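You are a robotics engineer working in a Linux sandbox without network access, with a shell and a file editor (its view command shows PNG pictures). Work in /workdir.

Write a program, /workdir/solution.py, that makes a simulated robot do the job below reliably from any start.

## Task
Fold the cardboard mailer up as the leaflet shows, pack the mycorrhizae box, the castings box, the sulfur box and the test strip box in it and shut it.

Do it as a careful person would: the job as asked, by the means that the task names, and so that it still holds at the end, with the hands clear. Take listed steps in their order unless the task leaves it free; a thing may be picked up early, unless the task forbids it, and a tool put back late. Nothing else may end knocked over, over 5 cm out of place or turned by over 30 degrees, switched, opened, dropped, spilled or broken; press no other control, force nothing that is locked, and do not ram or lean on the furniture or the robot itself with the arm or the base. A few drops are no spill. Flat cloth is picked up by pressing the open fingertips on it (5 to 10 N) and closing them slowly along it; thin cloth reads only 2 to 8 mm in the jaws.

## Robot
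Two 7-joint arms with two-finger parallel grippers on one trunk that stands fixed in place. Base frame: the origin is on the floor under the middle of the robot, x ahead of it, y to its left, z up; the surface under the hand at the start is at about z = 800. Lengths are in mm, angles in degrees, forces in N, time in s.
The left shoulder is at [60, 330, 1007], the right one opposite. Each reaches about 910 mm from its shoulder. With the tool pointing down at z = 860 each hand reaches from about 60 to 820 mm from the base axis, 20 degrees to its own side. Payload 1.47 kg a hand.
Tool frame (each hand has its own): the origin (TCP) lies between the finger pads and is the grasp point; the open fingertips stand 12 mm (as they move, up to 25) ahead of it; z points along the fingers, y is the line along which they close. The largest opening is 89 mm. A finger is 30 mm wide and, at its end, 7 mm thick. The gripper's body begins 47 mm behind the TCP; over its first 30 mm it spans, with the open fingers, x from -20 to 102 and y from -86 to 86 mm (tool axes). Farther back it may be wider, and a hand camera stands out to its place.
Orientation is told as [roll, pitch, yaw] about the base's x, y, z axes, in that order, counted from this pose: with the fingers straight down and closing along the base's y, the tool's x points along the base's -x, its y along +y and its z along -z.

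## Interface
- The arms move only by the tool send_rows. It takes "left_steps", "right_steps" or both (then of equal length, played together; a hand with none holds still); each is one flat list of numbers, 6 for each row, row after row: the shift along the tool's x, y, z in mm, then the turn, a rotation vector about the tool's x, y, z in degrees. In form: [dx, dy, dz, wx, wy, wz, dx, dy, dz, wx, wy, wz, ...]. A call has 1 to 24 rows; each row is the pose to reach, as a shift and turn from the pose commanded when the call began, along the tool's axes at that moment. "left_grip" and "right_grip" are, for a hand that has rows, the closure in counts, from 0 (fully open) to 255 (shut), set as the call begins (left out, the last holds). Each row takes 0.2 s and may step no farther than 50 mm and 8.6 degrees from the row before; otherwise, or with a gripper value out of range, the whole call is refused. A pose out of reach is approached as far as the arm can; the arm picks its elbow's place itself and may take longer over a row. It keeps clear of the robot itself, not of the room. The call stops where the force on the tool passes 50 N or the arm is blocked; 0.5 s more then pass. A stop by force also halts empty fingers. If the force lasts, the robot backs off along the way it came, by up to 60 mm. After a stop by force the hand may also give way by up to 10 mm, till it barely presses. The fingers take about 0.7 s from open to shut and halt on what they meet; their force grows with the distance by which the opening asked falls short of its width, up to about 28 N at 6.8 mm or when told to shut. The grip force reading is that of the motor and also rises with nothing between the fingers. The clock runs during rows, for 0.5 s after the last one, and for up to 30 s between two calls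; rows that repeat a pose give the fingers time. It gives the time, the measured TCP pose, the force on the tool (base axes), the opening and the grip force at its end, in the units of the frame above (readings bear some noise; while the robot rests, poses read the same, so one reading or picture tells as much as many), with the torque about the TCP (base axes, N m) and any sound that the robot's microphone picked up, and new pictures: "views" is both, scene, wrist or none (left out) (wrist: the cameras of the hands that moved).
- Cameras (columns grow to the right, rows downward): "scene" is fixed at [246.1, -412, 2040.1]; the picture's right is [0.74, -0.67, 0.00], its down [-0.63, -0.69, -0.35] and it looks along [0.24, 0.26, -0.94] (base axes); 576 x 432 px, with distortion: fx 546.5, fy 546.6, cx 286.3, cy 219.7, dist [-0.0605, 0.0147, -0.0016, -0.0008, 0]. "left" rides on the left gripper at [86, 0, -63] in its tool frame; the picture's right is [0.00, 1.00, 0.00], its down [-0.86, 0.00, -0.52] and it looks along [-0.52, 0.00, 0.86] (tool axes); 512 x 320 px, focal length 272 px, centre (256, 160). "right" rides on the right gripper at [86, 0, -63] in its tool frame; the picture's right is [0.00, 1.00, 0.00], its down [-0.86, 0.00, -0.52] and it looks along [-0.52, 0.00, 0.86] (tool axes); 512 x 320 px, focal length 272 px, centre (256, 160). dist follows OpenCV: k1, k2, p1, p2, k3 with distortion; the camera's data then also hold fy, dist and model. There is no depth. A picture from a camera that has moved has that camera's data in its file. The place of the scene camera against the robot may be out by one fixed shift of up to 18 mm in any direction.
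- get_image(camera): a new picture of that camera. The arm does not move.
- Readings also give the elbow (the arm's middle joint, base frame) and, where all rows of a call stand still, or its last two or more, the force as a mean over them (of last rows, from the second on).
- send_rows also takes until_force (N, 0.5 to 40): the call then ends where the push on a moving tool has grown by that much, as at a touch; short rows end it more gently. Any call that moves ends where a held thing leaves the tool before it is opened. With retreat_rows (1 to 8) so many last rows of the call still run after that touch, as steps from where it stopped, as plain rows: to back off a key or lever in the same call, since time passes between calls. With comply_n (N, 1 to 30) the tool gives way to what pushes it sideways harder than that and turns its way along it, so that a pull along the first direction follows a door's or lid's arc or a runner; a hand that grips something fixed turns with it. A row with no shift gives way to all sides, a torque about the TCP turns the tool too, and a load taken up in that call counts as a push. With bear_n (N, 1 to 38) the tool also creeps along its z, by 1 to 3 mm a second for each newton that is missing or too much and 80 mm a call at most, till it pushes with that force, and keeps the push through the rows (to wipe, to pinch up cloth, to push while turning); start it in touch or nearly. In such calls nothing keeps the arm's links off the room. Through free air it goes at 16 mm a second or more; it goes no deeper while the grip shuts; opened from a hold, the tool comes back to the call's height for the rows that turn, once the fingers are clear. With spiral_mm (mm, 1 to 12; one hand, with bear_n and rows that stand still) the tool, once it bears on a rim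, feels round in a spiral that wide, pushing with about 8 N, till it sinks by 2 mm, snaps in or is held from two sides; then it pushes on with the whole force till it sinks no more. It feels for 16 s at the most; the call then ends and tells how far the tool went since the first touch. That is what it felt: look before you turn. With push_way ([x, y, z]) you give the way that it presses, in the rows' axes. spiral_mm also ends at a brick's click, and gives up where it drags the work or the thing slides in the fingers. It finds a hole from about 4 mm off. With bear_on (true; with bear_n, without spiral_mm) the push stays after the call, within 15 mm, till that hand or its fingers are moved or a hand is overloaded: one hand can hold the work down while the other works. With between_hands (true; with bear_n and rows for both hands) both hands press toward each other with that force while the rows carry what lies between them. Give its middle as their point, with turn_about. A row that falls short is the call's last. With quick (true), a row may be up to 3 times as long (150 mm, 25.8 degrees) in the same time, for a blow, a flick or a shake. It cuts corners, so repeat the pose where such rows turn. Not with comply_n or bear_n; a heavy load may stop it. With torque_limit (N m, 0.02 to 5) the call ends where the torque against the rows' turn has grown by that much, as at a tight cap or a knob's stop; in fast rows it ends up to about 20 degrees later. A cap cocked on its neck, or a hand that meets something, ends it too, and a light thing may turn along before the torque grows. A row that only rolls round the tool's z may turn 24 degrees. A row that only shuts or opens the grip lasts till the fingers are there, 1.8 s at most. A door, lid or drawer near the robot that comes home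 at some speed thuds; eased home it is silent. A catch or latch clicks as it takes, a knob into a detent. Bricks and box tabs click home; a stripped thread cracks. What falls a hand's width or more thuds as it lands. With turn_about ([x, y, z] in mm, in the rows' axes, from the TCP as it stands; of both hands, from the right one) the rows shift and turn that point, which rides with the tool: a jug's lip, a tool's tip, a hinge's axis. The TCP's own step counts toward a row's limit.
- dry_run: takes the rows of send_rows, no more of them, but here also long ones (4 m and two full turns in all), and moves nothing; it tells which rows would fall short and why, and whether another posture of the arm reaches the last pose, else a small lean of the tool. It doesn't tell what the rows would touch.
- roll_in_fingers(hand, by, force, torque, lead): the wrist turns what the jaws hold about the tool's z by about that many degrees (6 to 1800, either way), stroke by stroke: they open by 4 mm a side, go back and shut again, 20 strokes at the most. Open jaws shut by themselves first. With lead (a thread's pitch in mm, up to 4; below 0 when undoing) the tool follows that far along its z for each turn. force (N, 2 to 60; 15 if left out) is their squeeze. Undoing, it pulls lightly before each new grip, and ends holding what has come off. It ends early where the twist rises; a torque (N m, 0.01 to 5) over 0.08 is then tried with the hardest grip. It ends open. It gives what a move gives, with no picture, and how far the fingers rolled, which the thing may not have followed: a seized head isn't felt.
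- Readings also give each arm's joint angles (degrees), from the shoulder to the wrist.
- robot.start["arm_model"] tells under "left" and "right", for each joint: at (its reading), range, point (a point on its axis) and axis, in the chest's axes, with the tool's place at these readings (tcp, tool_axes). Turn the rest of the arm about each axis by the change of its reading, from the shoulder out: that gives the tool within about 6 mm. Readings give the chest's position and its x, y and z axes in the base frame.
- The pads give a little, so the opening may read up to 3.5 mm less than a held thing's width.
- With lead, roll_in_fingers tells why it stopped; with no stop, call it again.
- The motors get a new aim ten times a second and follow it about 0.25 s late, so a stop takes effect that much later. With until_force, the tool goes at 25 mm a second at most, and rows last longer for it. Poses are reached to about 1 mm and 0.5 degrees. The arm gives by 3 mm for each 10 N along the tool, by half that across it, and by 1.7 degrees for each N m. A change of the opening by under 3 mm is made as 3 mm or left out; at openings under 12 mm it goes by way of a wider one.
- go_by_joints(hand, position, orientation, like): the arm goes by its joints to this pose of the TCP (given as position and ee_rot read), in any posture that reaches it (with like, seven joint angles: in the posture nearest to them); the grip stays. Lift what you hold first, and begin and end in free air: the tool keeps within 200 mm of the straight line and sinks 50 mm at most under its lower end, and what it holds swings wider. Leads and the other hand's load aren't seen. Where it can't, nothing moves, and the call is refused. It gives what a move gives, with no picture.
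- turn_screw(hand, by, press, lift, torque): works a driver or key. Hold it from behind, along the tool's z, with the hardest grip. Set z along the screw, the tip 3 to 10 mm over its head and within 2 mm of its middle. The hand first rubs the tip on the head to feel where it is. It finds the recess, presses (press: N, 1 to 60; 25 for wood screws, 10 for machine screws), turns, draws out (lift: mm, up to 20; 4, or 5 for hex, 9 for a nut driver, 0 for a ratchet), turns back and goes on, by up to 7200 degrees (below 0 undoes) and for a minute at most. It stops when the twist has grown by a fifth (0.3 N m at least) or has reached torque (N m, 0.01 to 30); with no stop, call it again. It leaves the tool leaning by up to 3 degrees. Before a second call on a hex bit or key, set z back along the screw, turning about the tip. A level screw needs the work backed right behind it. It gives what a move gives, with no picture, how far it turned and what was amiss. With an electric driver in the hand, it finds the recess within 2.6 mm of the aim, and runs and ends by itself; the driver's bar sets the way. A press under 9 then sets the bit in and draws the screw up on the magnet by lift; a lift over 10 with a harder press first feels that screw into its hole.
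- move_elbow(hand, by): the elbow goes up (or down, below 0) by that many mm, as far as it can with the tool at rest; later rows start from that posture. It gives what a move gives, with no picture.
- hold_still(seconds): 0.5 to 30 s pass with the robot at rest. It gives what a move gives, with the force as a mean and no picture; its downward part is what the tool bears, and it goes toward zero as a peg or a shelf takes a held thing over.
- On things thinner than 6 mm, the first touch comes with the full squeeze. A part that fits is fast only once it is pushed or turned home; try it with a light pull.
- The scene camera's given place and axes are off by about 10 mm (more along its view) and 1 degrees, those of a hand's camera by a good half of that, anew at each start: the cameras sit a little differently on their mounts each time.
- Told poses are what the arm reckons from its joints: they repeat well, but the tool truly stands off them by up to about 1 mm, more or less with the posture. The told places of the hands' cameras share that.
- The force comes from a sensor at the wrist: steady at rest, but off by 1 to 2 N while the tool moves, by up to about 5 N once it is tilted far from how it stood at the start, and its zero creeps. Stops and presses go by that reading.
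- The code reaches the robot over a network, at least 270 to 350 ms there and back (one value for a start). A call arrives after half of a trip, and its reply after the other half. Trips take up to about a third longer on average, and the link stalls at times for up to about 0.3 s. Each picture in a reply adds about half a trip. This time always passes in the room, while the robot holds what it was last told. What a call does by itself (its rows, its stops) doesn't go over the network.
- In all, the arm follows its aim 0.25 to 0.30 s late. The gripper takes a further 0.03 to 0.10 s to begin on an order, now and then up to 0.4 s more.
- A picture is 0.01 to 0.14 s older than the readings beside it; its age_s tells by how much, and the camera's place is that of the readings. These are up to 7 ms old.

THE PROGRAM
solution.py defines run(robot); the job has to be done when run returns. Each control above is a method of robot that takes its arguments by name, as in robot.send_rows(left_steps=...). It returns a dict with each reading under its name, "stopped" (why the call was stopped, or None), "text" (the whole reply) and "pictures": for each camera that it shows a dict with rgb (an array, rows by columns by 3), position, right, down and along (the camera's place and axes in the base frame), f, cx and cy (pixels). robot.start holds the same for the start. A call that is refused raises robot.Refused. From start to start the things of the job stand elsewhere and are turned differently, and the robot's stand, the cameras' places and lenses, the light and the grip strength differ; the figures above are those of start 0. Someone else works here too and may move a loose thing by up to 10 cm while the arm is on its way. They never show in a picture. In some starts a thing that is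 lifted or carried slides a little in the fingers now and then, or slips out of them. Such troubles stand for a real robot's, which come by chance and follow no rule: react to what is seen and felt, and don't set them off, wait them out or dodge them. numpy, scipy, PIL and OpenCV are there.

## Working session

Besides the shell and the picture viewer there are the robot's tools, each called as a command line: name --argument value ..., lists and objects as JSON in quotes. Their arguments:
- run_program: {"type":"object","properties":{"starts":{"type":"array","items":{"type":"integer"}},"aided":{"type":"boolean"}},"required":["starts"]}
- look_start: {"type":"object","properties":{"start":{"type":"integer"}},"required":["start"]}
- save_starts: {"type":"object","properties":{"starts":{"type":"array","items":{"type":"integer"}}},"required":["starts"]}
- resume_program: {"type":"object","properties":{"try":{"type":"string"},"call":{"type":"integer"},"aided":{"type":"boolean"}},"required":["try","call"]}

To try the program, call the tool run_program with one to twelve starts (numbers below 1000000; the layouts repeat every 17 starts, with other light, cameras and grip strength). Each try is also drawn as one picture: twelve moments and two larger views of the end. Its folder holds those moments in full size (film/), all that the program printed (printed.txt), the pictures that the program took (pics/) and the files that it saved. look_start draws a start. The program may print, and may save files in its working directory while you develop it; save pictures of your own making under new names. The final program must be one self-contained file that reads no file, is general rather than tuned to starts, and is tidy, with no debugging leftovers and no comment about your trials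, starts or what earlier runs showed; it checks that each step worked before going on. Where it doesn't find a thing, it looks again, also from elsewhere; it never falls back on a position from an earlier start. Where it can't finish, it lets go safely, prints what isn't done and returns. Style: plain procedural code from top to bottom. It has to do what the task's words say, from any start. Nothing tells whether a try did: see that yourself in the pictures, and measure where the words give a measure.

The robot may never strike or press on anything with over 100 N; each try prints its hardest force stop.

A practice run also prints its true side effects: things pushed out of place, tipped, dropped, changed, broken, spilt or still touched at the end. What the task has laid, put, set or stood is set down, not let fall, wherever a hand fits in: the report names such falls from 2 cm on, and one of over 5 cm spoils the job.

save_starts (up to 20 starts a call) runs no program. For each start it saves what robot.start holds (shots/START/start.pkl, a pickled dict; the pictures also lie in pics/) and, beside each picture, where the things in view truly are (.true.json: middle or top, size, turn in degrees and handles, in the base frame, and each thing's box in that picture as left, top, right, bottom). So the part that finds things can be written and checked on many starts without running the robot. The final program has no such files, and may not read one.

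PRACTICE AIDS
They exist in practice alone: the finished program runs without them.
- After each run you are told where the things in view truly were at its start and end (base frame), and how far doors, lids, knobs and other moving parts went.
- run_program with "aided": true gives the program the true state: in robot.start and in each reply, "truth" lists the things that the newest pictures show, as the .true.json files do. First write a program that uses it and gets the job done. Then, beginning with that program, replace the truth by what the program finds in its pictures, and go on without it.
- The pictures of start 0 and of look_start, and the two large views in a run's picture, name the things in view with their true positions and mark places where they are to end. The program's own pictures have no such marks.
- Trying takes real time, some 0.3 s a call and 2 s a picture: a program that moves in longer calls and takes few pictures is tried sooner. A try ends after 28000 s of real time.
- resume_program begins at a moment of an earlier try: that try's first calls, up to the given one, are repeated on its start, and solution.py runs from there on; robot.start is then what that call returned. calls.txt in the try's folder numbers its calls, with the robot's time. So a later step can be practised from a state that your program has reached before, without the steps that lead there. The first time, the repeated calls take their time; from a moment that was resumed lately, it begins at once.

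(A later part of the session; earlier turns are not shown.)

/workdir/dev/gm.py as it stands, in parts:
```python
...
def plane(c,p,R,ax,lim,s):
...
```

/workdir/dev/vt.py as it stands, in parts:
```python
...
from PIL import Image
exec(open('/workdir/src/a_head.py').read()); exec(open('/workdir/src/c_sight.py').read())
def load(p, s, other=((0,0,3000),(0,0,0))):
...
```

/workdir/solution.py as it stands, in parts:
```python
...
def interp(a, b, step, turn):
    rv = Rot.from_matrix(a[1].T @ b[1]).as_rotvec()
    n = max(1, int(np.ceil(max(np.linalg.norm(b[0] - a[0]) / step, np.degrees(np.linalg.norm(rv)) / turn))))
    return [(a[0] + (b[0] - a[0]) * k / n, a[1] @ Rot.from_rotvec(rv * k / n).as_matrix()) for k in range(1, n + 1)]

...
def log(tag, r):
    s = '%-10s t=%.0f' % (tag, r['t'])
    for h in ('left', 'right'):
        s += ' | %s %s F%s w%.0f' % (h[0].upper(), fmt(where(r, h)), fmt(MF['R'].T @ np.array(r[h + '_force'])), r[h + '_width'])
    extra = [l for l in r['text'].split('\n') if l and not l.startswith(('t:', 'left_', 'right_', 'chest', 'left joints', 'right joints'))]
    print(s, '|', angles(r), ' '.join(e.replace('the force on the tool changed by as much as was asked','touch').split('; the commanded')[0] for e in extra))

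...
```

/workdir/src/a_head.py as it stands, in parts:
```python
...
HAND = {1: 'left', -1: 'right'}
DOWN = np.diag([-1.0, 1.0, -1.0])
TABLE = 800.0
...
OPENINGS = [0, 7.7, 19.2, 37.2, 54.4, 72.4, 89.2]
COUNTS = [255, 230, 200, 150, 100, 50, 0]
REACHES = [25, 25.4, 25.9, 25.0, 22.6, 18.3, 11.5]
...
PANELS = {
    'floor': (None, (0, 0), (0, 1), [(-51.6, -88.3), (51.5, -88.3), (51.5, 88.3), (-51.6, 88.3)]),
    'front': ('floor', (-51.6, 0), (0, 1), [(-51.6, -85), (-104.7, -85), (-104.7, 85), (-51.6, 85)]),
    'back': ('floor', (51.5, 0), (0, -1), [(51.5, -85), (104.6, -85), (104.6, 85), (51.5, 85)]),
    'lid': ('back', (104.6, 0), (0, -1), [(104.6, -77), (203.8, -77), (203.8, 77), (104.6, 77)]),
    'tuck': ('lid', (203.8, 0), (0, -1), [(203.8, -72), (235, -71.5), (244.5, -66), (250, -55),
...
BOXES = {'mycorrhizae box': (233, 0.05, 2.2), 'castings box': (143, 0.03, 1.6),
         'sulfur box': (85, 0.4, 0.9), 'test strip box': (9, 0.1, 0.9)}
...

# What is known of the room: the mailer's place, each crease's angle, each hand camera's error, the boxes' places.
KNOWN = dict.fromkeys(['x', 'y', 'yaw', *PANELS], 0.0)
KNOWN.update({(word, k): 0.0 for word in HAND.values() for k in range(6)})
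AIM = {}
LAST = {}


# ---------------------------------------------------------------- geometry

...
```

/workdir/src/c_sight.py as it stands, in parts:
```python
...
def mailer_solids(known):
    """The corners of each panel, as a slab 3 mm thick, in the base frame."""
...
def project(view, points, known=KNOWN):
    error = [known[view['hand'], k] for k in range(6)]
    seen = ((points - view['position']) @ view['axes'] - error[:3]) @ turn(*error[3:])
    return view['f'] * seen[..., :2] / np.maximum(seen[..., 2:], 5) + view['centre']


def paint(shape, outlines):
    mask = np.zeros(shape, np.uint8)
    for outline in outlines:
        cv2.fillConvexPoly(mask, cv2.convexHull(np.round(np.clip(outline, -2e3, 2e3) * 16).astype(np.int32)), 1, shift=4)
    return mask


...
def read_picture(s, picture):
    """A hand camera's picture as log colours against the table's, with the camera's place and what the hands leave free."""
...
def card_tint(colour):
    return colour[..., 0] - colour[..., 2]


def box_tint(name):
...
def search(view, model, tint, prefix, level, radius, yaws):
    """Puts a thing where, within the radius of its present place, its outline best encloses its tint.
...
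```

```bash
cd /workdir; python3 - <<'EOF'
s=open('src/a_head.py').read()
s=s[:s.index('# ------------')]
s=s.replace("""# What is known of the room: the mailer's place, each crease's angle, each hand camera's error, the boxes' places.""","""# What is known of the room: the mailer's place, each crease's angle, each hand camera's error, the box in sight.""")
s=s.replace("AIM = {}\nLAST = {}\n","PLACES = {}    # where each box was last seen\nAIM = {}       # the pose that each hand was last sent to\nLAST = {}      # the newest readings\n")
open('src/a_head.py','w').write(s)
EOF
cat > src/b_motion.py <<'EOF'
# ---------------------------------------------------------------- poses

def turn(*vector):
    """Rotation matrix of a rotation vector in degrees."""
    return cv2.Rodrigues(np.radians(np.array(vector, float)))[0]


def sincos(angle):
    return np.sin(np.radians(angle)), np.cos(np.radians(angle))


def reach(width):
    return float(np.interp(width, OPENINGS, REACHES))


def measured(s):
    """The hand's pose, as (position, axes) in the base frame, at the last reading."""
    angles = LAST[HAND[s] + '_ee_rot']
    return np.array(LAST[HAND[s] + '_position']), Rotation.from_euler('xyz', angles, degrees=True).as_matrix() @ DOWN


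def opening(s):
    return LAST[HAND[s] + '_width']


def upward_force(s):
    return LAST[HAND[s] + '_force'][2]


def to_base(pose):
    heading = turn(0, 0, KNOWN['yaw'])
    return heading @ pose[0] + [KNOWN['x'], KNOWN['y'], TABLE], heading @ pose[1]


def to_mailer(point):
    return (np.array(point) - [KNOWN['x'], KNOWN['y'], TABLE]) @ turn(0, 0, KNOWN['yaw'])


def present(s):
    """The hand's pose in the mailer's frame."""
    position, axes = measured(s)
    return to_mailer(position), turn(0, 0, -KNOWN['yaw']) @ axes


def tip(u, v, z, yaw=0, lean_u=0, lean_v=0, point=(0, 0, 25)):
    """The pose that puts a point of the tool at (u, v, z), with the wrist leaning toward +u and +v."""
    slope = np.tan(np.radians([-lean_v, lean_u, 0]))
    size = max(np.linalg.norm(slope), 1e-9)
    axes = turn(*slope / size * np.degrees(np.arctan(size))) @ turn(0, 0, yaw) @ DOWN
    return np.array([u, v, z]) - axes @ point, axes


def shifted(pose, u, v, z):
    return pose[0] + [u, v, z], pose[1]


def turned(pose, centre, *vector):
    return centre + turn(*vector) @ (pose[0] - centre), turn(*vector) @ pose[1]


def onto(pose, point, normal, width=0):
    """Shifts a pose along a plane's normal till the foremost corner of the fingertips lies in that plane."""
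    normal = np.array(normal)
    corners = [(x, y * (width / 2 + 7), reach(width)) for x in (-15, 15) for y in (-1, 1)]
    return pose[0] - normal * np.min((pose[0] + corners @ pose[1].T - point) @ normal), pose[1]


def sunk(s, pose, depth):
    """The aim that presses straight down at a pose: the arm gives more readily away from its shoulder."""
    toward = (to_mailer([60, s * 330, TABLE]) - pose[0]) * [1, 1, 0]
    return pose[0] + depth * (0.42 * toward / np.linalg.norm(toward) - [0, 0, 1]), pose[1]


def standby(s, yaw=0):
    return tip(-50, s * 210, 170, yaw)


# ---------------------------------------------------------------- motion

def rows_between(start, end, step, twist):
    vector = np.degrees(Rotation.from_matrix(start[1].T @ end[1]).as_rotvec())
    count = int(np.ceil(max(np.linalg.norm(end[0] - start[0]) / step, np.linalg.norm(vector) / twist, 0.5) - 0.001))
    return [(start[0] + (end[0] - start[0]) * k / count, start[1] @ turn(*vector * k / count)) for k in range(1, count + 1)]


def move(robot, ways, width=None, step=40, twist=8):
    """Leads each hand through its poses, the jaws going to the width first. Returns what was heard."""
    ways, heard = {s: [to_base(pose) for pose in way] for s, way in ways.items()}, ''
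    for _ in range(60):
        rows = {s: [row for pair in zip([AIM[s]] + way, way) for row in rows_between(*pair, step, twist)]
                for s, way in ways.items()}
        count, order = max(map(len, rows.values())), {}
        for s, (position, axes) in AIM.items():
            if s in rows:
                rows[s] += rows[s][-1:] * (count - len(rows[s]))
                order[HAND[s] + '_steps'] = [
                    round(float(number), 3) for row in rows[s][:24]
                    for number in (*(row[0] - position) @ axes, *Rotation.from_matrix(axes.T @ row[1]).as_rotvec(degrees=True))]
                if width is not None:
                    order[HAND[s] + '_grip'] = int(round(np.interp(width, OPENINGS, COUNTS)))
        LAST.update(robot.send_rows(**order))
        heard += ' '.join(re.findall('heard: (.*)', LAST['text']))
        done, stopped = min(count, 24), LAST['stopped']
        for s in rows:
            # The aim is taken from the reading unless the hand is being pushed off it.
            aim, force = rows[s][done - 1], np.linalg.norm(LAST[HAND[s] + '_force'])
            pushed = force > 4 and np.linalg.norm(aim[0] - measured(s)[0]) < 3 + force
            AIM[s] = aim if pushed and not stopped else measured(s)
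        if stopped:
            if 'held thing left' not in stopped:
                raise RuntimeError('a move was stopped: ' + stopped)
            row = re.search(r'row (\d+)', stopped)
            done = int(row.group(1)) - 1 if row else 0
        if done == count:
            return heard
        ways = {s: rows[s][done:] for s in rows}
    raise RuntimeError('a move did not come to its end')


def go(robot, s, way, width=None, **pace):
    return move(robot, {s: way}, width, **pace)


def wait(robot, seconds):
    LAST.update(robot.hold_still(seconds=seconds))


def arm_points(robot, s, joints):
    """The tool's position and axes and the joints' places at these joint angles, in the base frame."""
    model = robot.start['arm_model'][HAND[s]]
    axes, origin, points = np.array(robot.start['chest axes']).T, np.array(robot.start['chest position']), []
    for axis, point, angle in zip(np.array(model['axis']), np.array(model['point']), joints - model['at']):
        points.append(axes @ point + origin)
        axes = axes @ turn(*axis * angle)
        origin = points[-1] - axes @ point
    return axes @ model['tcp'] + origin, axes @ np.array(model['tool_axes']).T, points


def posture(robot, s, position, axes, slanted):
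    """Joint angles for a pose, with the elbow out to its own side, clear of the other arm."""
    now, elbow_out = np.array(LAST[HAND[s] + '_joint angles']), 140 if slanted else 110
    bearing = np.degrees(np.arctan2(330 - s * position[1], position[0] - 60))
    roll = (bearing + s * Rotation.from_matrix(axes @ DOWN).as_euler('xyz', degrees=True)[2] + 25) % 360 - 195
    low, high = np.array([[-165, -110, -165, 3, -165, -90, -168], [165, 112, 165, 175, 165, 172, 168]])

    def misfit(joints, guess):
        tool, tool_axes, points = arm_points(robot, s, joints)
        outward = np.cross([0, 0, s], points[4] - points[0])
        elbow = (points[3] - points[0]) @ outward / np.linalg.norm(outward)
        return np.r_[tool - position, 200 * cv2.Rodrigues(tool_axes.T @ axes)[0].ravel(),
                     0.03 * (elbow - elbow_out), 0.003 * (joints - guess)]

    choices = []
    for shoulder in ([bearing - 70, 30, 70], [bearing + 60, -25, -60]):
        guess = np.clip(shoulder + ([135, -105, 40, 110] if slanted else [115, -20, 75, roll]), low + 1, high - 1)
        found = least_squares(misfit, guess, bounds=(low, high), args=(guess,))
        strain = np.abs(found.x - now)[:3].sum() + 4 * max(0, np.abs(found.x[[0, 2]]).max() - 125)
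        choices.append((100 * np.linalg.norm(found.fun[:7]) + strain, found.x.tolist()))
    return min(choices)[1]


def swing(robot, s, pose, slanted=False):
    """Goes through free air to a pose, in a good posture."""
    position, axes = to_base(pose)
    try:
        LAST.update(robot.go_by_joints(
            hand=HAND[s], position=position.tolist(), like=posture(robot, s, position, axes, slanted),
            orientation=Rotation.from_matrix(axes @ DOWN).as_euler('xyz', degrees=True).tolist()))
        AIM[s] = measured(s)
    except robot.Refused:
        go(robot, s, [standby(s, s * 135), pose])


def lift(robot, s, distance=130):
    """Draws the hand back along its fingers."""
    position, axes = present(s)
    go(robot, s, [(position - axes[:, 2] * back, axes) for back in (0, 15, distance)], step=30)


def bear_down(robot, s, pose):
    """Presses down at a pose with about 20 N."""
    for depth in (15, 20, 25):
        go(robot, s, [pose, sunk(s, pose, depth)][depth > 15:], step=5)
        if upward_force(s) > 15:
            return
    raise RuntimeError('the hand finds nothing to press on')


def hold(robot, s, u, v, yaw, lean_u, lean_v, width, above=15):
    """Holds the card down on the table with the fingertips."""
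    pose = tip(u, v, above, yaw, lean_u, lean_v, (0, 0, reach(width)))
    go(robot, s, [pose], width, step=25)
    bear_down(robot, s, onto(pose, (0, 0, 2), (0, 0, 1), width))

EOF
cat >> src/c_sight.py <<'EOF'

def take_view(robot, s):
    LAST.update(robot.get_image(camera=HAND[s]))
    return read_picture(s, LAST['pictures'][HAND[s]])


def scan_creases(view, names):
    """Sets each of these creases to the angle at which the model best covers the card in the view."""
    gain = (np.clip(card_tint(view['colour']) * 5 - 0.6, 0, 1) - 0.5) * view['free']
    for name in names:
        scores = {}
        for angle in [KNOWN[name], *range(-8, 130, 6)]:
            outlines = [project(view, solid) for solid in mailer_solids({**KNOWN, name: angle}).values()]
            scores[angle] = np.sum(gain * paint(gain.shape, outlines)) - 1.5 * abs(angle - KNOWN[name])
        KNOWN[name] = max(scores, key=scores.get)


def locate(view, creases):
    """Finds the mailer's place and these creases' angles in a view. If it is not near where it was, looks farther."""
    before = dict(KNOWN)
    for farther in (False, True):
        if farther:
            search(view, mailer_solids, card_tint, '', TABLE, 140, KNOWN['yaw'] + np.arange(-32, 33, 4))
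        loose = {'x': 8, 'y': 8, 'yaw': 4, **{name: 1.5 for name in PANELS if KNOWN[name]}}
        fit([view], mailer_solids, card_tint, {'x': 8, 'y': 8, 'yaw': 4}, (12, 6))
        scan_creases(view, creases)
        if fit([view], mailer_solids, card_tint, {**loose, **dict.fromkeys(creases, 8)}, (8, 5, 3, 3)) > 0.6:
            return True
        KNOWN.update(before)
    return False


def look(robot, s, expected, from_side=False):
    """Looks at the mailer, from a second place too if need be, and measures the creases that have been worked."""
    KNOWN.update(expected)
    for aside in (from_side, not from_side):
        swing(robot, s, standby(s, s * 270 * aside))
        go(robot, s, [tip(0, s * 175, 185, s * 270, 0, s * 15) if aside else tip(-50, s * 160, 170, 0, 0, s * 22)], 89)
        found = locate(take_view(robot, s), expected)
        go(robot, s, [standby(s, s * 270 * aside)])
        if found:
            return
    raise RuntimeError('the mailer is not to be seen')


def find_box(view, name, near, radius):
    """Looks for a box within a radius of a place and notes where it lies."""
    KNOWN.update({'box x': near[0], 'box y': near[1], 'box z': TABLE + 10, 'box roll': 0})
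    if search(view, box_solids, box_tint(name), 'box ', TABLE + 10, radius, range(-90, 90, 10)) < 0.08:
        return 0
    share = fit([view], box_solids, box_tint(name), {'box x': 10, 'box y': 10, 'box yaw': 15}, (8, 5, 3, 3))
    PLACES[name] = np.array([KNOWN['box x'], KNOWN['box y'], KNOWN['box yaw']])
    return share

EOF
cat > src/d_steps.py <<'EOF'

# ---------------------------------------------------------------- the flat blank

def survey(robot):
    """Finds the blank and the boxes, and from views round the blank how each hand camera sits on its mount."""
    for attempt in range(3):
        KNOWN.update(x=550, y=0, yaw=0)
        if attempt:
            for s in HAND:
                swing(robot, s, tip(-250 + 70 * attempt, s * 180, 280))
        if any(search(take_view(robot, s), mailer_solids, card_tint, '', TABLE, 250, range(-48, 49, 4)) > 0.5 for s in HAND):
            break
    else:
        raise RuntimeError('the mailer is not to be seen')
    views = []
    for u, z, yaw, lean_u, lean_v in ((-90, 210, 0, 0, 5), (0, 170, 270, -10, 8), (30, 150, 90, -10, 20)):
        for s in HAND:
            swing(robot, s, turned(tip(u, s * 180, z, s * yaw, lean_u, s * lean_v), np.zeros(3), 0, 0, -KNOWN['yaw']))
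        views += [take_view(robot, s) for s in HAND]
    loose = {'x': 20, 'y': 20, 'yaw': 5, **{(word, k): 5 if k < 3 else 0.6 for word in HAND.values() for k in range(6)}}
    if fit(views, mailer_solids, card_tint, loose, (24, 16, 8, 4, 3, 3)) < 0.7:
        raise RuntimeError('the views of the flat mailer do not agree')
    for name in BOXES:
        any(find_box(view, name, (KNOWN['x'] - 20, KNOWN['y'] + s * 250), 190) for s, view in zip(HAND, views))


def square_up(robot):
    """Draws the blank nearer, square to the robot and midway between the boxes, with a finger behind each side flap."""
    sides = [[place[1] for place in PLACES.values() if s * (place[1] - KNOWN['y']) > 0] for s in HAND]
    y = (min(sides[0]) + max(sides[1])) / 2 if all(sides) else KNOWN['y']
    x = min(KNOWN['x'] - 15, max(515, KNOWN['x'] - 82))
    for s in HAND:
        swing(robot, s, tip(70, s * 175, 170, s * 90))
    move(robot, {s: [tip(68, s * 160, 10, s * 90)] for s in HAND}, 0)
    move(robot, {s: [tip(68, s * 160, -0.8, s * 90), tip(59.5, s * 154.5, -0.8, s * 90)] for s in HAND}, step=3)
    ways = {s: [] for s in HAND}
    for part in np.linspace(0, 1, 16)[1:]:
        middle = to_mailer([KNOWN['x'] + (x - KNOWN['x']) * part, KNOWN['y'] + (y - KNOWN['y']) * min(1, 2 * part), TABLE])
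        for s in HAND:
            pose = turned(tip(59.5, s * 154.5, -0.8, s * 90), np.zeros(3), 0, 0, -KNOWN['yaw'] * min(1, 1.3 * part))
            ways[s].append(shifted(pose, *middle))
    move(robot, ways, step=8)
    KNOWN.update(x=x - 3, y=y, yaw=0)
    move(robot, {s: [tip(69, s * 158, 2, s * 90), tip(69, s * 175, 120, s * 90), standby(s, s * 90)] for s in HAND})
    look(robot, 1, {})


# ---------------------------------------------------------------- front and back walls

def raise_front_edge(robot, s):
    """Drags the front edge up with the side of a fingertip, till its crease gives enough to get a finger under it."""
    def at(u, z, lean=6):
        return tip(u, s * 30, z, s * 90, -lean, 0, (0, s * 22.5, reach(45)))

    def arc(angle):
        sine, cosine = sincos(angle)
        return at(51.2 - 149 * cosine, 149 * sine - 1, np.interp(angle, [20, 62], [6, 32]))

    go(robot, s, [at(-110, 60), at(-110, 8)], 45)
    go(robot, s, [at(-110, -1), arc(0)], step=3)
    go(robot, s, [arc(angle) for angle in range(2, 63, 2)])
    go(robot, s, [arc(angle) for angle in range(62, 37, -2)] + [at(-117, 65, 32)], step=8)


def fold_front(robot):
    s = -1 if KNOWN['y'] > 0 else 1

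    def behind(angle):
        sine, cosine = sincos(angle)
        return tip(-52 - 40 * cosine - 8.5 * sine, s * 30, 1.5 + 40 * sine - 8.5 * cosine, s * 90,
                   -np.interp(angle, [90, 140], [40, 30]))

    swing(robot, s, tip(-125, s * 220, 170, s * 90))
    swing(robot, -s, tip(78, -s * 10, 130, -s * 180, 12))
    hold(robot, -s, 78, -s * 10, -s * 180, 12, 0, 72)
    raise_front_edge(robot, s)
    go(robot, s, [tip(-115, s * 30, 16, s * 90, -35), behind(30)], 0, step=8)
    lift(robot, -s, 80)
    go(robot, -s, [tip(10, 0, 70, -s * 180, 18)])
    hold(robot, -s, 10, 0, -s * 180, 18, 0, 72, 45)
    go(robot, s, [behind(angle) for angle in range(30, 151, 10)])
    wait(robot, 10)
    go(robot, s, [behind(angle) for angle in range(140, 69, -10)] + [tip(-110, s * 30, 55, s * 90, -40), tip(-100, s * 200, 150, s * 90)])
    lift(robot, -s, 150)
    go(robot, -s, [standby(-s, -s * 180)])
    look(robot, s, {'front': 87}, True)


def under_lid(angle):
    """The left hand's shut fingers under the lid, which stands at this angle in line with the back wall."""
    sine, cosine = sincos(angle)
    radius, lean = np.interp(angle, [20, 60], [120, 110]), np.interp(angle, [12, 35], [50, 65])
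    v = np.interp(angle, [12, 20, 40, 60, 90, 115], [108, 104, 88, 88, 68, 55])
    gap = 1.5 + 9 * sine + (118 - v) / np.tan(np.radians(lean)) * cosine * np.interp(angle, [60, 90], [1, 0])
    place = np.array([51.5 + radius * cosine + gap * sine, v, max(1.5 + radius * sine - gap * cosine, 26)])
    return turned(tip(*place, 90, 0, lean, (15, 0, 25)), place, 0, 0, -np.interp(angle, [55, 90, 135], [0, 38, 32]))


def fold_back(robot):
    swing(robot, 1, standby(1, 90))
    swing(robot, -1, tip(-15, 0, 150, 0, -15))
    hold(robot, -1, -15, 0, 0, -15, 0, 72, 20)
    first = under_lid(10)
    go(robot, 1, [tip(60, 200, 130, 90, 0, 50), shifted(first, 0, 40, 50), shifted(first, 0, 25, 0), first], 0, step=20)
    go(robot, 1, [under_lid(angle) for angle in range(15, 106, 5)])
    go(robot, 1, [under_lid(angle) for angle in range(100, 39, -5)])
    lift(robot, -1)
    go(robot, -1, [standby(-1)])
    swing(robot, -1, standby(-1, -270))
    go(robot, -1, [tip(0, -160, 130, -270, 0, -20)])
    hold(robot, -1, 0, -160, -270, 0, -20, 72)
    go(robot, 1, [under_lid(angle) for angle in [*range(45, 136, 5), 139]])
    wait(robot, 10)
    go(robot, 1, [under_lid(angle) for angle in range(135, 54, -5)] + [shifted(under_lid(55), 0, 70, 30), standby(1, 90)])
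    lift(robot, -1, 150)
    go(robot, -1, [standby(-1, -270)])
    look(robot, -1, {'back': 85, 'lid': 2, 'front': KNOWN['front']}, True)


# ---------------------------------------------------------------- ears and side walls

def hold_floor(robot, s):
    swing(robot, s, standby(s))
    go(robot, s, [tip(-12, s * 110, 170, 0, -5, s * 20)])
    hold(robot, s, -12, s * 45, 0, 0, s * 20, 0, 20)


def fold_ears(robot, s):
    """Sweeps both ears of one side in, past their resting angle."""
    # Each pose: inward from the wall, outward from the ear's crease, lean away from the ear, lean outward.
    sweeps = {1: [(-30, 35, 20, 45), (0, 35, 15, 45), (18, 28, 0, 45), (30, 15, -12, 35), (30, -20, -18, 22)],
              -1: [(-30, 35, 20, 20), (0, 35, 18, 20), (18, 28, 8, 20), (30, 15, 0, 20), (30, -20, 0, 20)]}
    swing(robot, s, standby(s))
    hold_floor(robot, -s)
    for end, sweep in sweeps.items():
        way = [tip(end * (53.5 - inward), s * (85 + outward), 15, 0, end * away, s * lean) for inward, outward, away, lean in sweep]
        go(robot, s, [shifted(way[0], 0, s * 80, 120), shifted(way[0], 0, s * 40, 90), shifted(way[0], end * 10, s * 10, 15), way[0]][end < 0:], 0, step=25)
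        go(robot, s, way[1:], step=5, twist=5)
        wait(robot, 5)
        go(robot, s, [way[3], way[2], shifted(way[2], 0, s * 40, 90)], step=15)
    go(robot, s, [standby(s)])
    look(robot, s, {HAND[s] + ' front ear': 84, HAND[s] + ' back ear': 84})


def flap_point(wall, lining, along, rim=8):
    """(inward, up) from the side wall's crease of a point along the lining; the angles count from the table."""
    return sum(length * np.array([-sincos(angle)[1], sincos(angle)[0]])
               for length, angle in ((53, wall), (6.7, wall + rim), (along, lining))) + [0, 1.5]


def at_side(s, inward, z, lean, width=0, finger=0, u=-10):
    """The outer (1) or inner (-1) fingertip, or the middle between them, at a place counted from the side wall's crease."""
    return tip(u, s * (88.3 - inward), z, 0, 0, s * lean, (0, s * finger * width / 2, reach(width)))


def behind_lining(s, wall, bend, along, lean, u=-10):
    """The outer fingertip against the back of the lining, which is bent by so much against the wall."""
    sine, cosine = sincos(wall + bend)
    inward, z = flap_point(wall, wall + bend, along, 11)
    return at_side(s, inward - 1.5 * sine, z - 1.5 * cosine, lean, 28, 1, u)


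def raise_side(robot, s):
    """Drags the side flap's edge up, takes the lining in the jaws and stands the wall up with it."""
    def edge(v, z, lean=6):
        return at_side(s, 88.3 - v, z, lean, 45, 1, -26)

    def arc(angle):
        sine, cosine = sincos(angle)
        return edge(144.5 + 46 * cosine, 46 * sine - 1, np.interp(angle, [20, 70], [6, 30]))

    def holding(wall, lining, width=0, finger=0):
        return at_side(s, *flap_point(wall, lining, 26), 90 - lining, width, finger, np.interp(wall, [0, 30], [-26, -20]))

    go(robot, s, [edge(203.5, 110), edge(203.5, 8)], 45)
    go(robot, s, [edge(203.5, -1), arc(0)], step=3)
    go(robot, s, [arc(angle) for angle in range(5, 61, 5)])
    go(robot, s, [arc(50), edge(186, 38, 28), edge(204, 26, 30), edge(204, 10, 30), edge(180, 12, 30), holding(0, 60, 45, 1)], step=8)
    go(robot, s, [holding(0, 60, 20, 1)] + [holding(0, 60)] * 4, 0)
    go(robot, s, [holding(wall, 60 + 0.9 * wall) for wall in range(5, 36, 5)])
    go(robot, s, [behind_lining(s, wall, 62 if wall > 35 else 56, 28, np.interp(wall, [35, 75], [0, 35]), np.interp(wall, [35, 60], [-20, -10]))
                  for wall in (35, 40, 50, 60, 70, 80, 90, 95)], 28)
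    wait(robot, 5)
    go(robot, s, [behind_lining(s, wall, 55, 32, 35) for wall in (80, 65)]
       + [at_side(s, -50, 110, 35, 28, 1), at_side(s, -105, 115, 38, 40, -1), standby(s)])
    look(robot, s, {HAND[s] + ' wall': 55, HAND[s] + ' lining': 45, HAND[s] + ' rim': 8})


def pinch_ears(robot, s):
    """Pinches both ears of one side and presses them down, which draws the front and back walls upright and holds the mailer."""
    def at(v, z, width=0):
        return tip(1.5, s * v, z, 0, -10, 0, (0, 0, reach(width)))

    go(robot, s, [at(88, 140, 45), at(88, 80, 45)], 45)
    go(robot, s, [at(88, 10, 45)], step=15)
    for stroke in (8.5, 7.2):
        go(robot, s, [at(85, 10)] * 3, 14)
        go(robot, s, [at(85, 21)] * 2)
        go(robot, s, [at(85, 21)] * 3, 0)
        goal, depth = present(s)[0][2] - stroke, 8
        for _ in range(6):
            missing = present(s)[0][2] - goal
            if missing < 0.5 or upward_force(s) > 28:
                break
            depth += min(1.1 * missing, 6)
            go(robot, s, [sunk(s, at(85, 21), depth)], step=3)
        if stroke > 8:
            ease_off(robot, s, 14)


def ease_off(robot, s, width):
    """Takes the push off what the jaws hold, then opens them."""
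    pose = present(s)
    go(robot, s, [pose] * 2)
    go(robot, s, [pose] * 3, width)


def clamp_wall(robot, s, u=-5, lean=8, z=25):
    """Takes a finished side wall in the jaws and presses it onto the table."""
    pose = tip(u, s * 85, z, 0, -lean)
    go(robot, s, [shifted(pose, -40, s * 80, 110), shifted(pose, -20, 0, 65), shifted(pose, -6, 0, 38)], 28)
    go(robot, s, [pose], step=15)
    go(robot, s, [pose] * 4, 0)
    bear_down(robot, s, pose)


def let_go(robot, s):
    ease_off(robot, s, 24)
    pose = present(s)
    go(robot, s, [shifted(pose, -6, 0, 40), shifted(pose, -30, 0, 70), standby(s)], step=25)


def roll_lining(robot, s):
    """Pushes the side wall upright and rolls its lining over the ears into the mailer."""
    sweep = [at_side(s, -58 * cosine - 6 * sine, 1.5 + 58 * sine - cosine, 40) for sine, cosine in map(sincos, range(40, 95, 5))]
    go(robot, s, [at_side(s, -100, 110, 40)] + sweep, 0, step=15)
    go(robot, s, [at_side(s, *place) for place in ((8, 55, 40), (13, 51, 40), (9, 48, 20), (4, 45, 0))], step=3, twist=5)
    wait(robot, 4)
    go(robot, s, [at_side(s, 2, 58, 0), at_side(s, -20, 75, 10), at_side(s, -40, 110, 20)], step=10)
    go(robot, s, [standby(s)])


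def slanted_at(s, inward, z, lean, width=30, u=16):
    """The outer pad's lowest corner at a place counted from the side wall's crease; the wrist leans toward the robot."""
    axes = turn(-s * lean, 0, 0) @ turn(0, -45, 0) @ turn(0, 0, 180) @ DOWN
    return np.array([u, s * (88.3 - inward), z]) - axes @ [-15, -s * width / 2, reach(width)], axes


def lock_side(robot, s):
    """Squeezes wall and lining together and presses the rim down till the tab clicks into the floor."""
    clear, deep = slanted_at(s, -70, 150, 10, u=-10), slanted_at(s, -1.5, -1, 0, 10)
    swing(robot, s, clear, True)
    go(robot, s, [slanted_at(s, -85, 90, 30), slanted_at(s, -52, 34, 30)], 30, step=15)
    go(robot, s, [slanted_at(s, -47 * cosine - 1.5 * sine, 1.5 + 47 * sine - 1.5 * cosine, 30)
                  for sine, cosine in map(sincos, range(40, 91, 10))], step=5)
    go(robot, s, [slanted_at(s, -1.5, 45, 0), slanted_at(s, -1.5, 18, 0)], step=3, twist=5)
    heard = go(robot, s, [slanted_at(s, -1.5, z, 0, width) for z, width in ((17, 22), (16, 14), (16, 12))], 12)
    for _ in range(3):
        heard += go(robot, s, [deep], step=4)
        heard += go(robot, s, [deep] * 3, 0)
        heard += go(robot, s, [deep] * 3, 15)
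        if 'click' in heard:
            break
    go(robot, s, [slanted_at(s, -1.5, 12, 0, 10)] * 3, 24)
    go(robot, s, [slanted_at(s, -1.5, 70, 0, 10), clear])
    swing(robot, s, standby(s))
    KNOWN.update({HAND[s] + ' front ear': 89.4, HAND[s] + ' back ear': 89.4, HAND[s] + ' rim': 85, HAND[s] + ' lining': 94})
    return 'click' in heard


def fold_up(robot):
    survey(robot)
    square_up(robot)
    fold_front(robot)
    fold_back(robot)
    fold_ears(robot, 1)
    lift(robot, -1, 150)
    go(robot, -1, [standby(-1)])
    fold_ears(robot, -1)
    raise_side(robot, -1)
    lift(robot, 1, 120)
    pinch_ears(robot, 1)
    roll_lining(robot, -1)
    lock_side(robot, -1)
    let_go(robot, 1)
    look(robot, -1, {'right wall': 89.5, 'front': 89.4, 'back': 89.4})
    clamp_wall(robot, -1)
    raise_side(robot, 1)
    roll_lining(robot, 1)
    lock_side(robot, 1)
    let_go(robot, -1)
    look(robot, 1, {'left wall': 89.5})


# ---------------------------------------------------------------- packing

def over_box(name, s, z, lean):
    """The fingertips round a box's ends, their lowest corner z above the table, the wrist leaning toward the camera."""
    x, y, yaw = PLACES[name]
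    axes = turn(0, 0, (yaw + 90) % 180 - 90 + s * 90 - KNOWN['yaw']) @ turn(0, -lean, 0) @ DOWN
    return to_mailer([x, y, TABLE + z + 15 * sincos(lean)[0]]) - axes[:, 2] * reach(62), axes


def pack_box(robot, name, s, u, lean):
    def at(u, v, z):
        return tip(u, s * v, z + 15 * sincos(lean)[0], 0, -lean, 0, (0, 0, reach(62)))

    go(robot, s, [over_box(name, s, 150, lean)], 89)
    find_box(take_view(robot, s), name, PLACES[name], 130)
    go(robot, s, [over_box(name, s, 70, lean)])
    find_box(take_view(robot, s), name, PLACES[name], 30)
    go(robot, s, [over_box(name, s, 35, lean)], 75)
    go(robot, s, [over_box(name, s, 8, lean)], step=10)
    go(robot, s, [over_box(name, s, 8, lean)] * 4, 57)
    go(robot, s, [over_box(name, s, 110, lean)], step=25)
    go(robot, s, [at(-40, 190, 110), at(-20, 25, 100), at(u, 25, 75)], step=25)
    take_view(robot, s)
    go(robot, s, [at(u, 27, 40), at(u, 33, 34), at(u, 33, 24)], step=6)
    go(robot, s, [at(u, 33, 24)] * 3, 67)
    go(robot, s, [at(u, 31, 32), at(u, 25, 45), at(u - 15, 25, 110)], step=15)
    go(robot, s, [tip(-10, s * 20, 150)], 89)
    view = take_view(robot, s)
    locate(view, {})
    find_box(view, name, (KNOWN['x'], KNOWN['y']), 60)
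    go(robot, s, [standby(s)])


def pack(robot):
    names = sorted(PLACES, key=lambda name: PLACES[name][0])
    for u, lean in ((28, 20), (-17, 6)):
        for s in HAND:
            name = next(name for name in names if s * to_mailer([*PLACES[name][:2], 0])[1] > 100)
            pack_box(robot, name, s, u, lean)


# ---------------------------------------------------------------- the lid

def at_tuck(s, bend=0, lid=0, back=0):
    """The jaws round the upright tuck flap from its side, turned with it, and drawn back along the fingers."""
    pose = tip(51.5, s * (32 + 0.79 * back), 176 + 0.62 * back, s * 90, 0, s * 52)
    return turned(turned(pose, np.array([51.5, 0, 153.7]), 0, -bend, 0), np.array([51.5, 0, 54.5]), 0, -lid, 0)


def take_tuck(robot, s):
    swing(robot, s, standby(s, s * 90))
    go(robot, s, [at_tuck(s, back=130), at_tuck(s, back=60)], 36)
    go(robot, s, [at_tuck(s)], step=15)
    go(robot, s, [at_tuck(s)] * 4, 0)


def release_tuck(robot, s, bend=0):
    go(robot, s, [at_tuck(s, bend)] * 3, 36)
    go(robot, s, [at_tuck(s, bend, back=60), at_tuck(s, bend, back=130)], step=20)
    go(robot, s, [standby(s, s * 90)])


def crease_wing(robot, s):
    """Sweeps a wing in past its resting angle while the other hand holds the lid by its tuck flap."""
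    def behind(angle, gap=1.5):
        sine, cosine = sincos(angle)
        normal = np.array([cosine, s * sine, 0])
        place = np.array([51.5 - 30 * sine, s * (77 + 30 * cosine), 122]) + gap * normal
        pose = turned(tip(*place, s * 90, 0, s * 55, (15, 0, 25)), place, 0, 0, s * np.interp(angle, [0, 60, 150], [-18, 5, 18]))
        return onto(pose, place, normal)

    swing(robot, s, standby(s, s * 90))
    first = behind(0, 14)
    go(robot, s, [shifted(first, 0, s * 80, 50), shifted(first, 0, s * 30, 15)], 0)
    go(robot, s, [first] + [behind(angle) for angle in range(0, 151, 10)], step=10)
    wait(robot, 8)
    go(robot, s, [behind(angle) for angle in range(140, 59, -20)] + [shifted(behind(60), 0, s * 70, 40)], step=15)
    go(robot, s, [standby(s, s * 90)])


def crease_lid(robot):
    s = -1 if KNOWN['y'] > 0 else 1
    take_tuck(robot, -s)
    crease_wing(robot, s)
    release_tuck(robot, -s)
    look(robot, s, {HAND[s] + ' wing': 84, 'lid': KNOWN['lid']})
    take_tuck(robot, s)
    crease_wing(robot, -s)
    look(robot, -s, {HAND[-s] + ' wing': 84})
    clamp_wall(robot, -s, -22, 12, 30)
    go(robot, s, [at_tuck(s, bend, -bend / 9) for bend in range(8, 97, 8)])
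    wait(robot, 8)
    go(robot, s, [at_tuck(s, bend) for bend in (90, 80, 70, 60)])
    release_tuck(robot, s, 60)
    let_go(robot, -s)
    look(robot, s, {'tuck': 55, 'lid': 1}, True)


def astride_lid(s, lid, tuck):
    """The nearer fingertip on the tuck flap and the farther one on or over the lid, at these angles of theirs."""
    (sine, cosine), (tuck_sine, tuck_cosine) = sincos(lid), sincos(lid + tuck)
    crease, normal = np.array([51.5 - 99.2 * sine, 0, 54.5 + 99.2 * cosine]), np.array([tuck_cosine, 0, tuck_sine])
    place = crease + 30 * np.array([-tuck_sine, 0, tuck_cosine]) + 1.5 * normal
    lean = np.degrees(np.arcsin((1.5 + (crease - place) @ [cosine, 0, sine]) / 46)) + lid - 90
    position, axes = tip(*place, s * 90, -max(lean, -10), 0, (0, s * 23, reach(46)))
    return position + normal * max(0, -7 * s * axes[:, 1] @ normal), axes


def on_lid(s, lid, along, width):
    """The farther fingertip on the lid, this far from its hinge."""
    sine, cosine = sincos(lid)
    return tip(51.5 - along * sine + 1.5 * cosine, 0, 54.5 + along * cosine + 1.5 * sine, s * 90, 0, 0, (0, -s * width / 2, reach(width)))


def shut_lid(robot):
    """Lowers the lid, steers the tuck flap in behind the front wall and presses the lid home; the other hand backs the mailer."""
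    s = -1 if KNOWN['y'] > 0 else 1

    def backing(u, v, z):
        return tip(u, -s * v, z, -s * 180, 20, -s * 20, (-15, 0, reach(72)))

    swing(robot, -s, backing(-20, 220, 160))
    go(robot, -s, [backing(90, 190, 120)], 72)
    swing(robot, s, standby(s, s * 90))
    lid, tuck = KNOWN['lid'], KNOWN['tuck']
    first = astride_lid(s, lid, tuck)
    go(robot, s, [shifted(first, -30, s * 140, 45), shifted(first, 0, 0, 25)], 46)
    go(robot, s, [first], step=8)
    go(robot, s, [astride_lid(s, *pair) for pair in np.linspace((lid, tuck), (45, 62), 10)[1:]])
    go(robot, -s, [backing(85, 60, 50), backing(70, 0, 32), backing(60, 0, 32)], step=20)
    go(robot, -s, [backing(53.5, 0, 32)], step=3)
    go(robot, s, [astride_lid(s, *pair) for pair in ((48, 72), (51, 83), (54, 95), (57, 108))], step=3, twist=3)
    go(robot, s, [astride_lid(s, *pair) for pair in ((61, 110), (65, 108), (70, 103), (72, 102))], step=3, twist=3)
    go(robot, s, [on_lid(s, 72, 54, 70)], 70, step=4)
    go(robot, s, [on_lid(s, angle, 54, 70) for angle in (78, 84, 90, 93)], step=3)
    go(robot, s, [on_lid(s, 80, 54, 70), on_lid(s, 82, 82, 70)], step=6)
    go(robot, s, [on_lid(s, 90, 82, 70), sunk(s, on_lid(s, 90, 82, 70), 5)], step=3)
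    go(robot, s, [on_lid(s, 75, 82, 70), shifted(on_lid(s, 75, 82, 70), 0, s * 40, 50), standby(s, s * 90)], step=20)
    go(robot, -s, [backing(65, 0, 36), backing(85, 80, 70), backing(40, 210, 150), standby(-s, -s * 180)], step=20)
    look(robot, s, {'lid': 89, 'tuck': 91, 'left wing': 88.7, 'right wing': 88.7}, True)


def run(robot):
    LAST.update(robot.start)
    AIM.update({s: measured(s) for s in HAND})
    fold_up(robot)
    pack(robot)
    crease_lid(robot)
    shut_lid(robot)
EOF
cat > dev/dbg.py <<'EOF'


# ======== practice layer
import sys, pickle, traceback, os
_LOG = open('log.txt', 'w')
def _log(*a):
    _LOG.write(' '.join(str(x) for x in a) + '\n'); _LOG.flush()
_TN = {'front wall': 'front', 'back wall': 'back', 'lid': 'lid', 'tuck flap': 'tuck'}
for _w in ('left', 'right'):
    _TN.update({_w + ' ' + a: _w + ' ' + b for a, b in (('front ear', 'front ear'), ('back ear', 'back ear'), ('lid wing', 'wing'), ('outer wall', 'wall'), ('wall top', 'rim'), ('inner wall', 'lining'))})
def _short(n): return {'front': 'F', 'back': 'B', 'lid': 'LID', 'tuck': 'TUCK'}.get(n) or n[0] + {'front ear': 'fe', 'back ear': 'be', 'wing': 'wg', 'wall': 'w', 'rim': 'rim', 'lining': 'lin'}[n.split(' ', 1)[1]]
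_TRUE = {}; _SHOWN = {}; _VIEWS = []; _N = [0]; _BOX = {}
def _f(a): return '(' + ','.join('%.0f' % x if abs(x) > 9.5 else '%.1f' % x for x in a).replace('-0.0', '0').replace('0.0,', '0,') + ')'
def _truth(r):
    for t in r.get('truth', []):
        n = t['name'].replace('cardboard mailer ', '')
        if 'now' in t and n in _TN: _TRUE[_TN[n]] = t['now']
        if t['name'] == 'cardboard mailer' and 'centre' in t: _TRUE.update(x=t['centre'][0], y=t['centre'][1], yaw=(t['yaw'] + 270) % 360 - 180, tilt=t['tilt'])
        if n in BOXES and 'centre' in t: _BOX[n] = (*t['centre'], t['yaw'], t['tilt'])
def _caller():
    f = sys._getframe(2); names = []
    while f:
        if f.f_code.co_name not in ('move', 'go', 'call', '<genexpr>', '<listcomp>', 'take_view', 'wait') and not f.f_code.co_name.startswith('_'): names.append('%s:%d' % (f.f_code.co_name, f.f_lineno))
        f = f.f_back
    return names[0]
class _Proxy:
    def __init__(self, robot):
        self.robot = robot; self.Refused = robot.Refused; self.start = dict(robot.start); self.start.setdefault('arm_model', _MODEL)
    def __getattr__(self, name):
        def call(**kw):
            who = _caller()
            try: r = getattr(self.robot, name)(**kw)
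            except self.Refused as e:
                _log('REFUSED', who, name, str(e)[:300]); raise
            _N[0] += 1; _truth(r); LAST.update(r); o = '%d %s' % (_N[0], who)
            for s, h in HAND.items():
                if h + '_steps' in kw or kw.get('hand') == h:
                    p, R = present(s); o += ' %s%s' % (h[0].upper(), _f(p + R[:, 2] * reach(opening(s))))
                    if np.linalg.norm(r[h + '_force']) > 1: o += ' F' + _f(r[h + '_force'])
                    o += ' w%.0f' % opening(s)
                    if name == 'go_by_joints': o += ' J%s' % np.round(r[h + '_joint angles']).astype(int).tolist() + (' WANTED %s' % np.round(kw['like']).astype(int).tolist() if np.abs(np.array(kw['like']) - r[h + '_joint angles']).max() > 15 else '')
            for n in PANELS:
                if n in _TRUE and abs(_TRUE[n] - _SHOWN.get(n, 0)) > 1.2: _SHOWN[n] = _TRUE[n]; o += ' %s=%.0f' % (_short(n), _TRUE[n])
            if 'x' in _TRUE:
                now = np.array([_TRUE[k] for k in ('x', 'y', 'yaw', 'tilt')])
                if np.abs(now - _SHOWN.get('at', 0)).max() > 1.5: _SHOWN['at'] = now; o += ' @%s' % now.astype(int).tolist()
            note = [l for l in r['text'].split('\n') if l and not l.startswith(('t:', 'left_', 'right_', 'chest', 'left joints', 'right joints', 'stops so far'))]
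            if note and name != 'get_image': o += ' NOTE ' + ' '.join(note)[:260]
            _log(o)
            with open('state.pkl', 'ab') as f: pickle.dump((_N[0], dict(KNOWN), dict(PLACES)), f)
            return r
        return call
_take_view, _locate, _find_box, _look, _survey = take_view, locate, find_box, look, survey
def take_view(robot, s):
    v = _take_view(robot, s); v['n'] = _N[0]
    pic = {k: x for k, x in LAST['pictures'][HAND[s]].items()}; pic['rgb'] = cv2.imencode('.png', pic['rgb'])[1]
    with open('views.pkl', 'ab') as f:
        pickle.dump(dict(n=_N[0], who=[x.name for x in traceback.extract_stack()[-5:-1]], s=s, pic=pic, known=dict(KNOWN), places=dict(PLACES), true=dict(_TRUE), box=dict(_BOX), last={k: x for k, x in LAST.items() if k.startswith(('left_', 'right_'))}), f)
    return v
def _err():
    return _f([KNOWN[k] - _TRUE[k] for k in ('x', 'y', 'yaw')]) if 'x' in _TRUE else _f([KNOWN[k] for k in ('x', 'y', 'yaw')])
_fit = fit; _Q = [0]
def fit(*a):
    _Q[0] = _fit(*a); return _Q[0]
def locate(view, creases):
    ok = _locate(view, creases)
    _log('   SEEN', ok, '%.2f' % _Q[0], 'err', _err(), ' '.join('%s=%.0f/%.0f' % (_short(n), KNOWN[n], _TRUE.get(n, -99)) for n in PANELS if n in creases or abs(KNOWN[n] - _TRUE.get(n, KNOWN[n])) > 5))
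    if _HELP and 'x' in _TRUE:
        if not ok or max(abs(KNOWN[k] - _TRUE[k]) for k in ('x', 'y', 'yaw')) > 2.5: KNOWN.update({k: _TRUE[k] for k in ('x', 'y', 'yaw')}); _log('   HELPED')
        KNOWN.update({n: _TRUE[n] for n in PANELS if n in _TRUE and abs(KNOWN[n] - _TRUE[n]) > 5})
        return True
    return ok
def look(robot, s, expected, from_side=False):
    if _BOTH: _look(robot, s, expected, not from_side); expected = {n: KNOWN[n] for n in expected}
    _look(robot, s, expected, from_side)
    if _BOTH and from_side is None: pass
def find_box(view, name, *a):
    q = _find_box(view, name, *a); t = _BOX.get(name)
    if q: _log('   BOX', name[:4], '%.2f' % q, 'at', _f(to_mailer([*PLACES[name][:2], 800])[:2]), *(('err', _f([*(PLACES[name][:2] - t[:2]), (PLACES[name][2] - t[3] + 90) % 180 - 90]), 'z', t[2], 'tilt', t[4]) if t else ()))
    else: _log('   BOX', name[:4], 'not found')
    return q
def survey(robot):
    _survey(robot); _log('   SURVEY err', _err(), np.round([[KNOWN[w, k] for k in range(6)] for w in HAND.values()], 1).tolist())
_run = run
def run(robot):
    _truth(robot.start); robot = _Proxy(robot)
    try: _main(robot)
    except Exception: _log(traceback.format_exc())
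    _log('END', ' '.join('%s=%.0f' % (_short(n), _TRUE[n]) for n in PANELS if n in _TRUE), {n[:4]: _f([*to_mailer(b[:3]), b[4]]) for n, b in _BOX.items()})
_main = _run; _HELP = False; _BOTH = False
EOF
sed 's/^MODEL/_MODEL/' dev/m9.py > dev/m9b.py
cat > mk.sh <<'EOF'
#!/bin/sh
# no argument: the final program; else with the practice layer and the given extra lines
cd /workdir; cat src/a_head.py src/b_motion.py src/c_sight.py src/d_steps.py > solution.py
if [ $# -gt 0 ]; then cat dev/dbg.py dev/m9b.py >> solution.py; printf '\n%s\n' "$@" >> solution.py; fi
python3 -m py_compile solution.py
EOF
cat > pl.sh <<'EOF'
#!/bin/sh
d=$(ls -d /workdir/runs/$1* | tail -1); echo $d; cut -c1-${3:-200} $d/log.txt | grep -E "${2:-.}"
EOF
sed -i "s#exec(open('/workdir/src/c_sight.py').read())#exec(open('/workdir/src/b_motion.py').read()); exec(open('/workdir/src/c_sight.py').read())#" dev/vt.py
./mk.sh '_HELP = True; _BOTH = True'
```

```text
(no output)
```

run_program --starts '[1]' --aided true

```text
start 1: the program ran to its end; ended at 541 s after 202 calls; force stops 0; side effects: kit box is still touched; kit box right side is still touched; picture: runs/063_start1/film.png
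truly, at the start (base frame, mm): cardboard mailer middle [483.0, 23.0, 801.0], turned -92.0 degrees; mycorrhizae box middle [392.0, 236.0, 810.0], turned -5.0 degrees; cardboard mailer inside top [487.0, 23.0, 803.0], turned -92.0 degrees; castings box middle [505.0, 274.0, 810.0], turned -9.0 degrees; sulfur box middle [423.0, -293.0, 810.0], turned 5.0 degrees; test strip box middle [541.0, -293.0, 810.0], turned -26.0 degrees; cardboard mailer left front ear middle [410.0, 133.0, 801.0], turned to -0.0 degrees (shut 90.0, open 0.0); cardboard mailer left inner wall middle [490.0, 197.0, 801.0], turned to -0.0 degrees (shut 90.0, open 0.0); cardboard mailer left wall top middle [488.0, 168.0, 801.0], turned to -0.0 degrees (shut 90.0, open 0.0); cardboard mailer left outer wall middle [487.0, 138.0, 801.0], turned to -0.0 degrees (shut 90.0, open 0.0); cardboard mailer right front ear middle [402.0, -81.0, 801.0], turned to -0.0 degrees (shut 90.0, open 0.0); cardboard mailer right wall top middle [477.0, -122.0, 801.0], turned to -0.0 degrees (shut 90.0, open 0.0); cardboard mailer right inner wall middle [476.0, -151.0, 801.0], turned to -0.0 degrees (shut 90.0, open 0.0); cardboard mailer right outer wall middle [478.0, -92.0, 801.0], turned to -0.0 degrees (shut 90.0, open 0.0); cardboard mailer left back ear middle [564.0, 127.0, 801.0], turned to 0.0 degrees (shut 90.0, open 0.0); cardboard mailer front wall middle [405.0, 26.0, 801.0], turned to 0.0 degrees (shut 90.0, open 0.0)
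truly, at the end (base frame, mm): cardboard mailer middle [478.0, 70.0, 802.0], turned -100.0 degrees; mycorrhizae box middle [392.0, 237.0, 810.0], turned -4.0 degrees; cardboard mailer inside top [482.0, 69.0, 803.0], turned -100.0 degrees; castings box middle [508.0, 289.0, 810.0], turned -6.0 degrees; sulfur box middle [423.0, -293.0, 810.0], turned 5.0 degrees; test strip box middle [541.0, -293.0, 810.0], turned -26.0 degrees; cardboard mailer right outer wall middle [458.0, -43.0, 801.0], turned to 0.0 degrees (shut 90.0, open 0.0); cardboard mailer right wall top middle [453.0, -73.0, 802.0], turned to 0.5 degrees (shut 90.0, open 0.0); cardboard mailer right front ear middle [384.0, -22.0, 802.0], turned to 0.1 degrees (shut 90.0, open 0.0); cardboard mailer right inner wall middle [448.0, -98.0, 814.0], turned to 29.1 degrees (shut 90.0, open 0.0); cardboard mailer right back ear middle [535.0, -49.0, 802.0], turned to 0.2 degrees (shut 90.0, open 0.0); cardboard mailer front wall middle [402.0, 84.0, 802.0], turned to 0.0 degrees (shut 90.0, open 0.0); cardboard mailer back wall middle [555.0, 56.0, 802.0], turned to -0.0 degrees (shut 90.0, open 0.0); cardboard mailer right lid wing middle [614.0, -52.0, 802.0], turned to 0.0 degrees (shut 90.0, open 0.0); cardboard mailer left front ear middle [422.0, 189.0, 802.0], turned to 0.0 degrees (shut 90.0, open 0.0); cardboard mailer lid middle [630.0, 43.0, 802.0], turned to 0.0 degrees (shut 90.0, open 0.0)
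truly, parts that move: cardboard mailer left front ear turns from 90 (shut) to 0 (open) degrees: -0 at the start, -0 to -0 on the way, 0 at the end; cardboard mailer left inner wall turns from 90 (shut) to 0 (open) degrees: -0 at the start, -0 to -0 on the way, -0 at the end; cardboard mailer left wall top turns from 90 (shut) to 0 (open) degrees: -0 at the start, -0 to -0 on the way, 0 at the end; cardboard mailer left outer wall turns from 90 (shut) to 0 (open) degrees: -0 at the start, -0 to 0.1 on the way, -0 at the end; cardboard mailer right front ear turns from 90 (shut) to 0 (open) degrees: -0 at the start, -0 to 0.1 on the way, 0.1 at the end; cardboard mailer right wall top turns from 90 (shut) to 0 (open) degrees: -0 at the start, -0.2 to 9.6 on the way, 0.5 at the end; cardboard mailer right inner wall turns from 90 (shut) to 0 (open) degrees: -0 at the start, -0 to 61.1 on the way, 29.1 at the end; cardboard mailer right outer wall turns from 90 (shut) to 0 (open) degrees: -0 at the start, -0 to 95.9 on the way, 0 at the end
```

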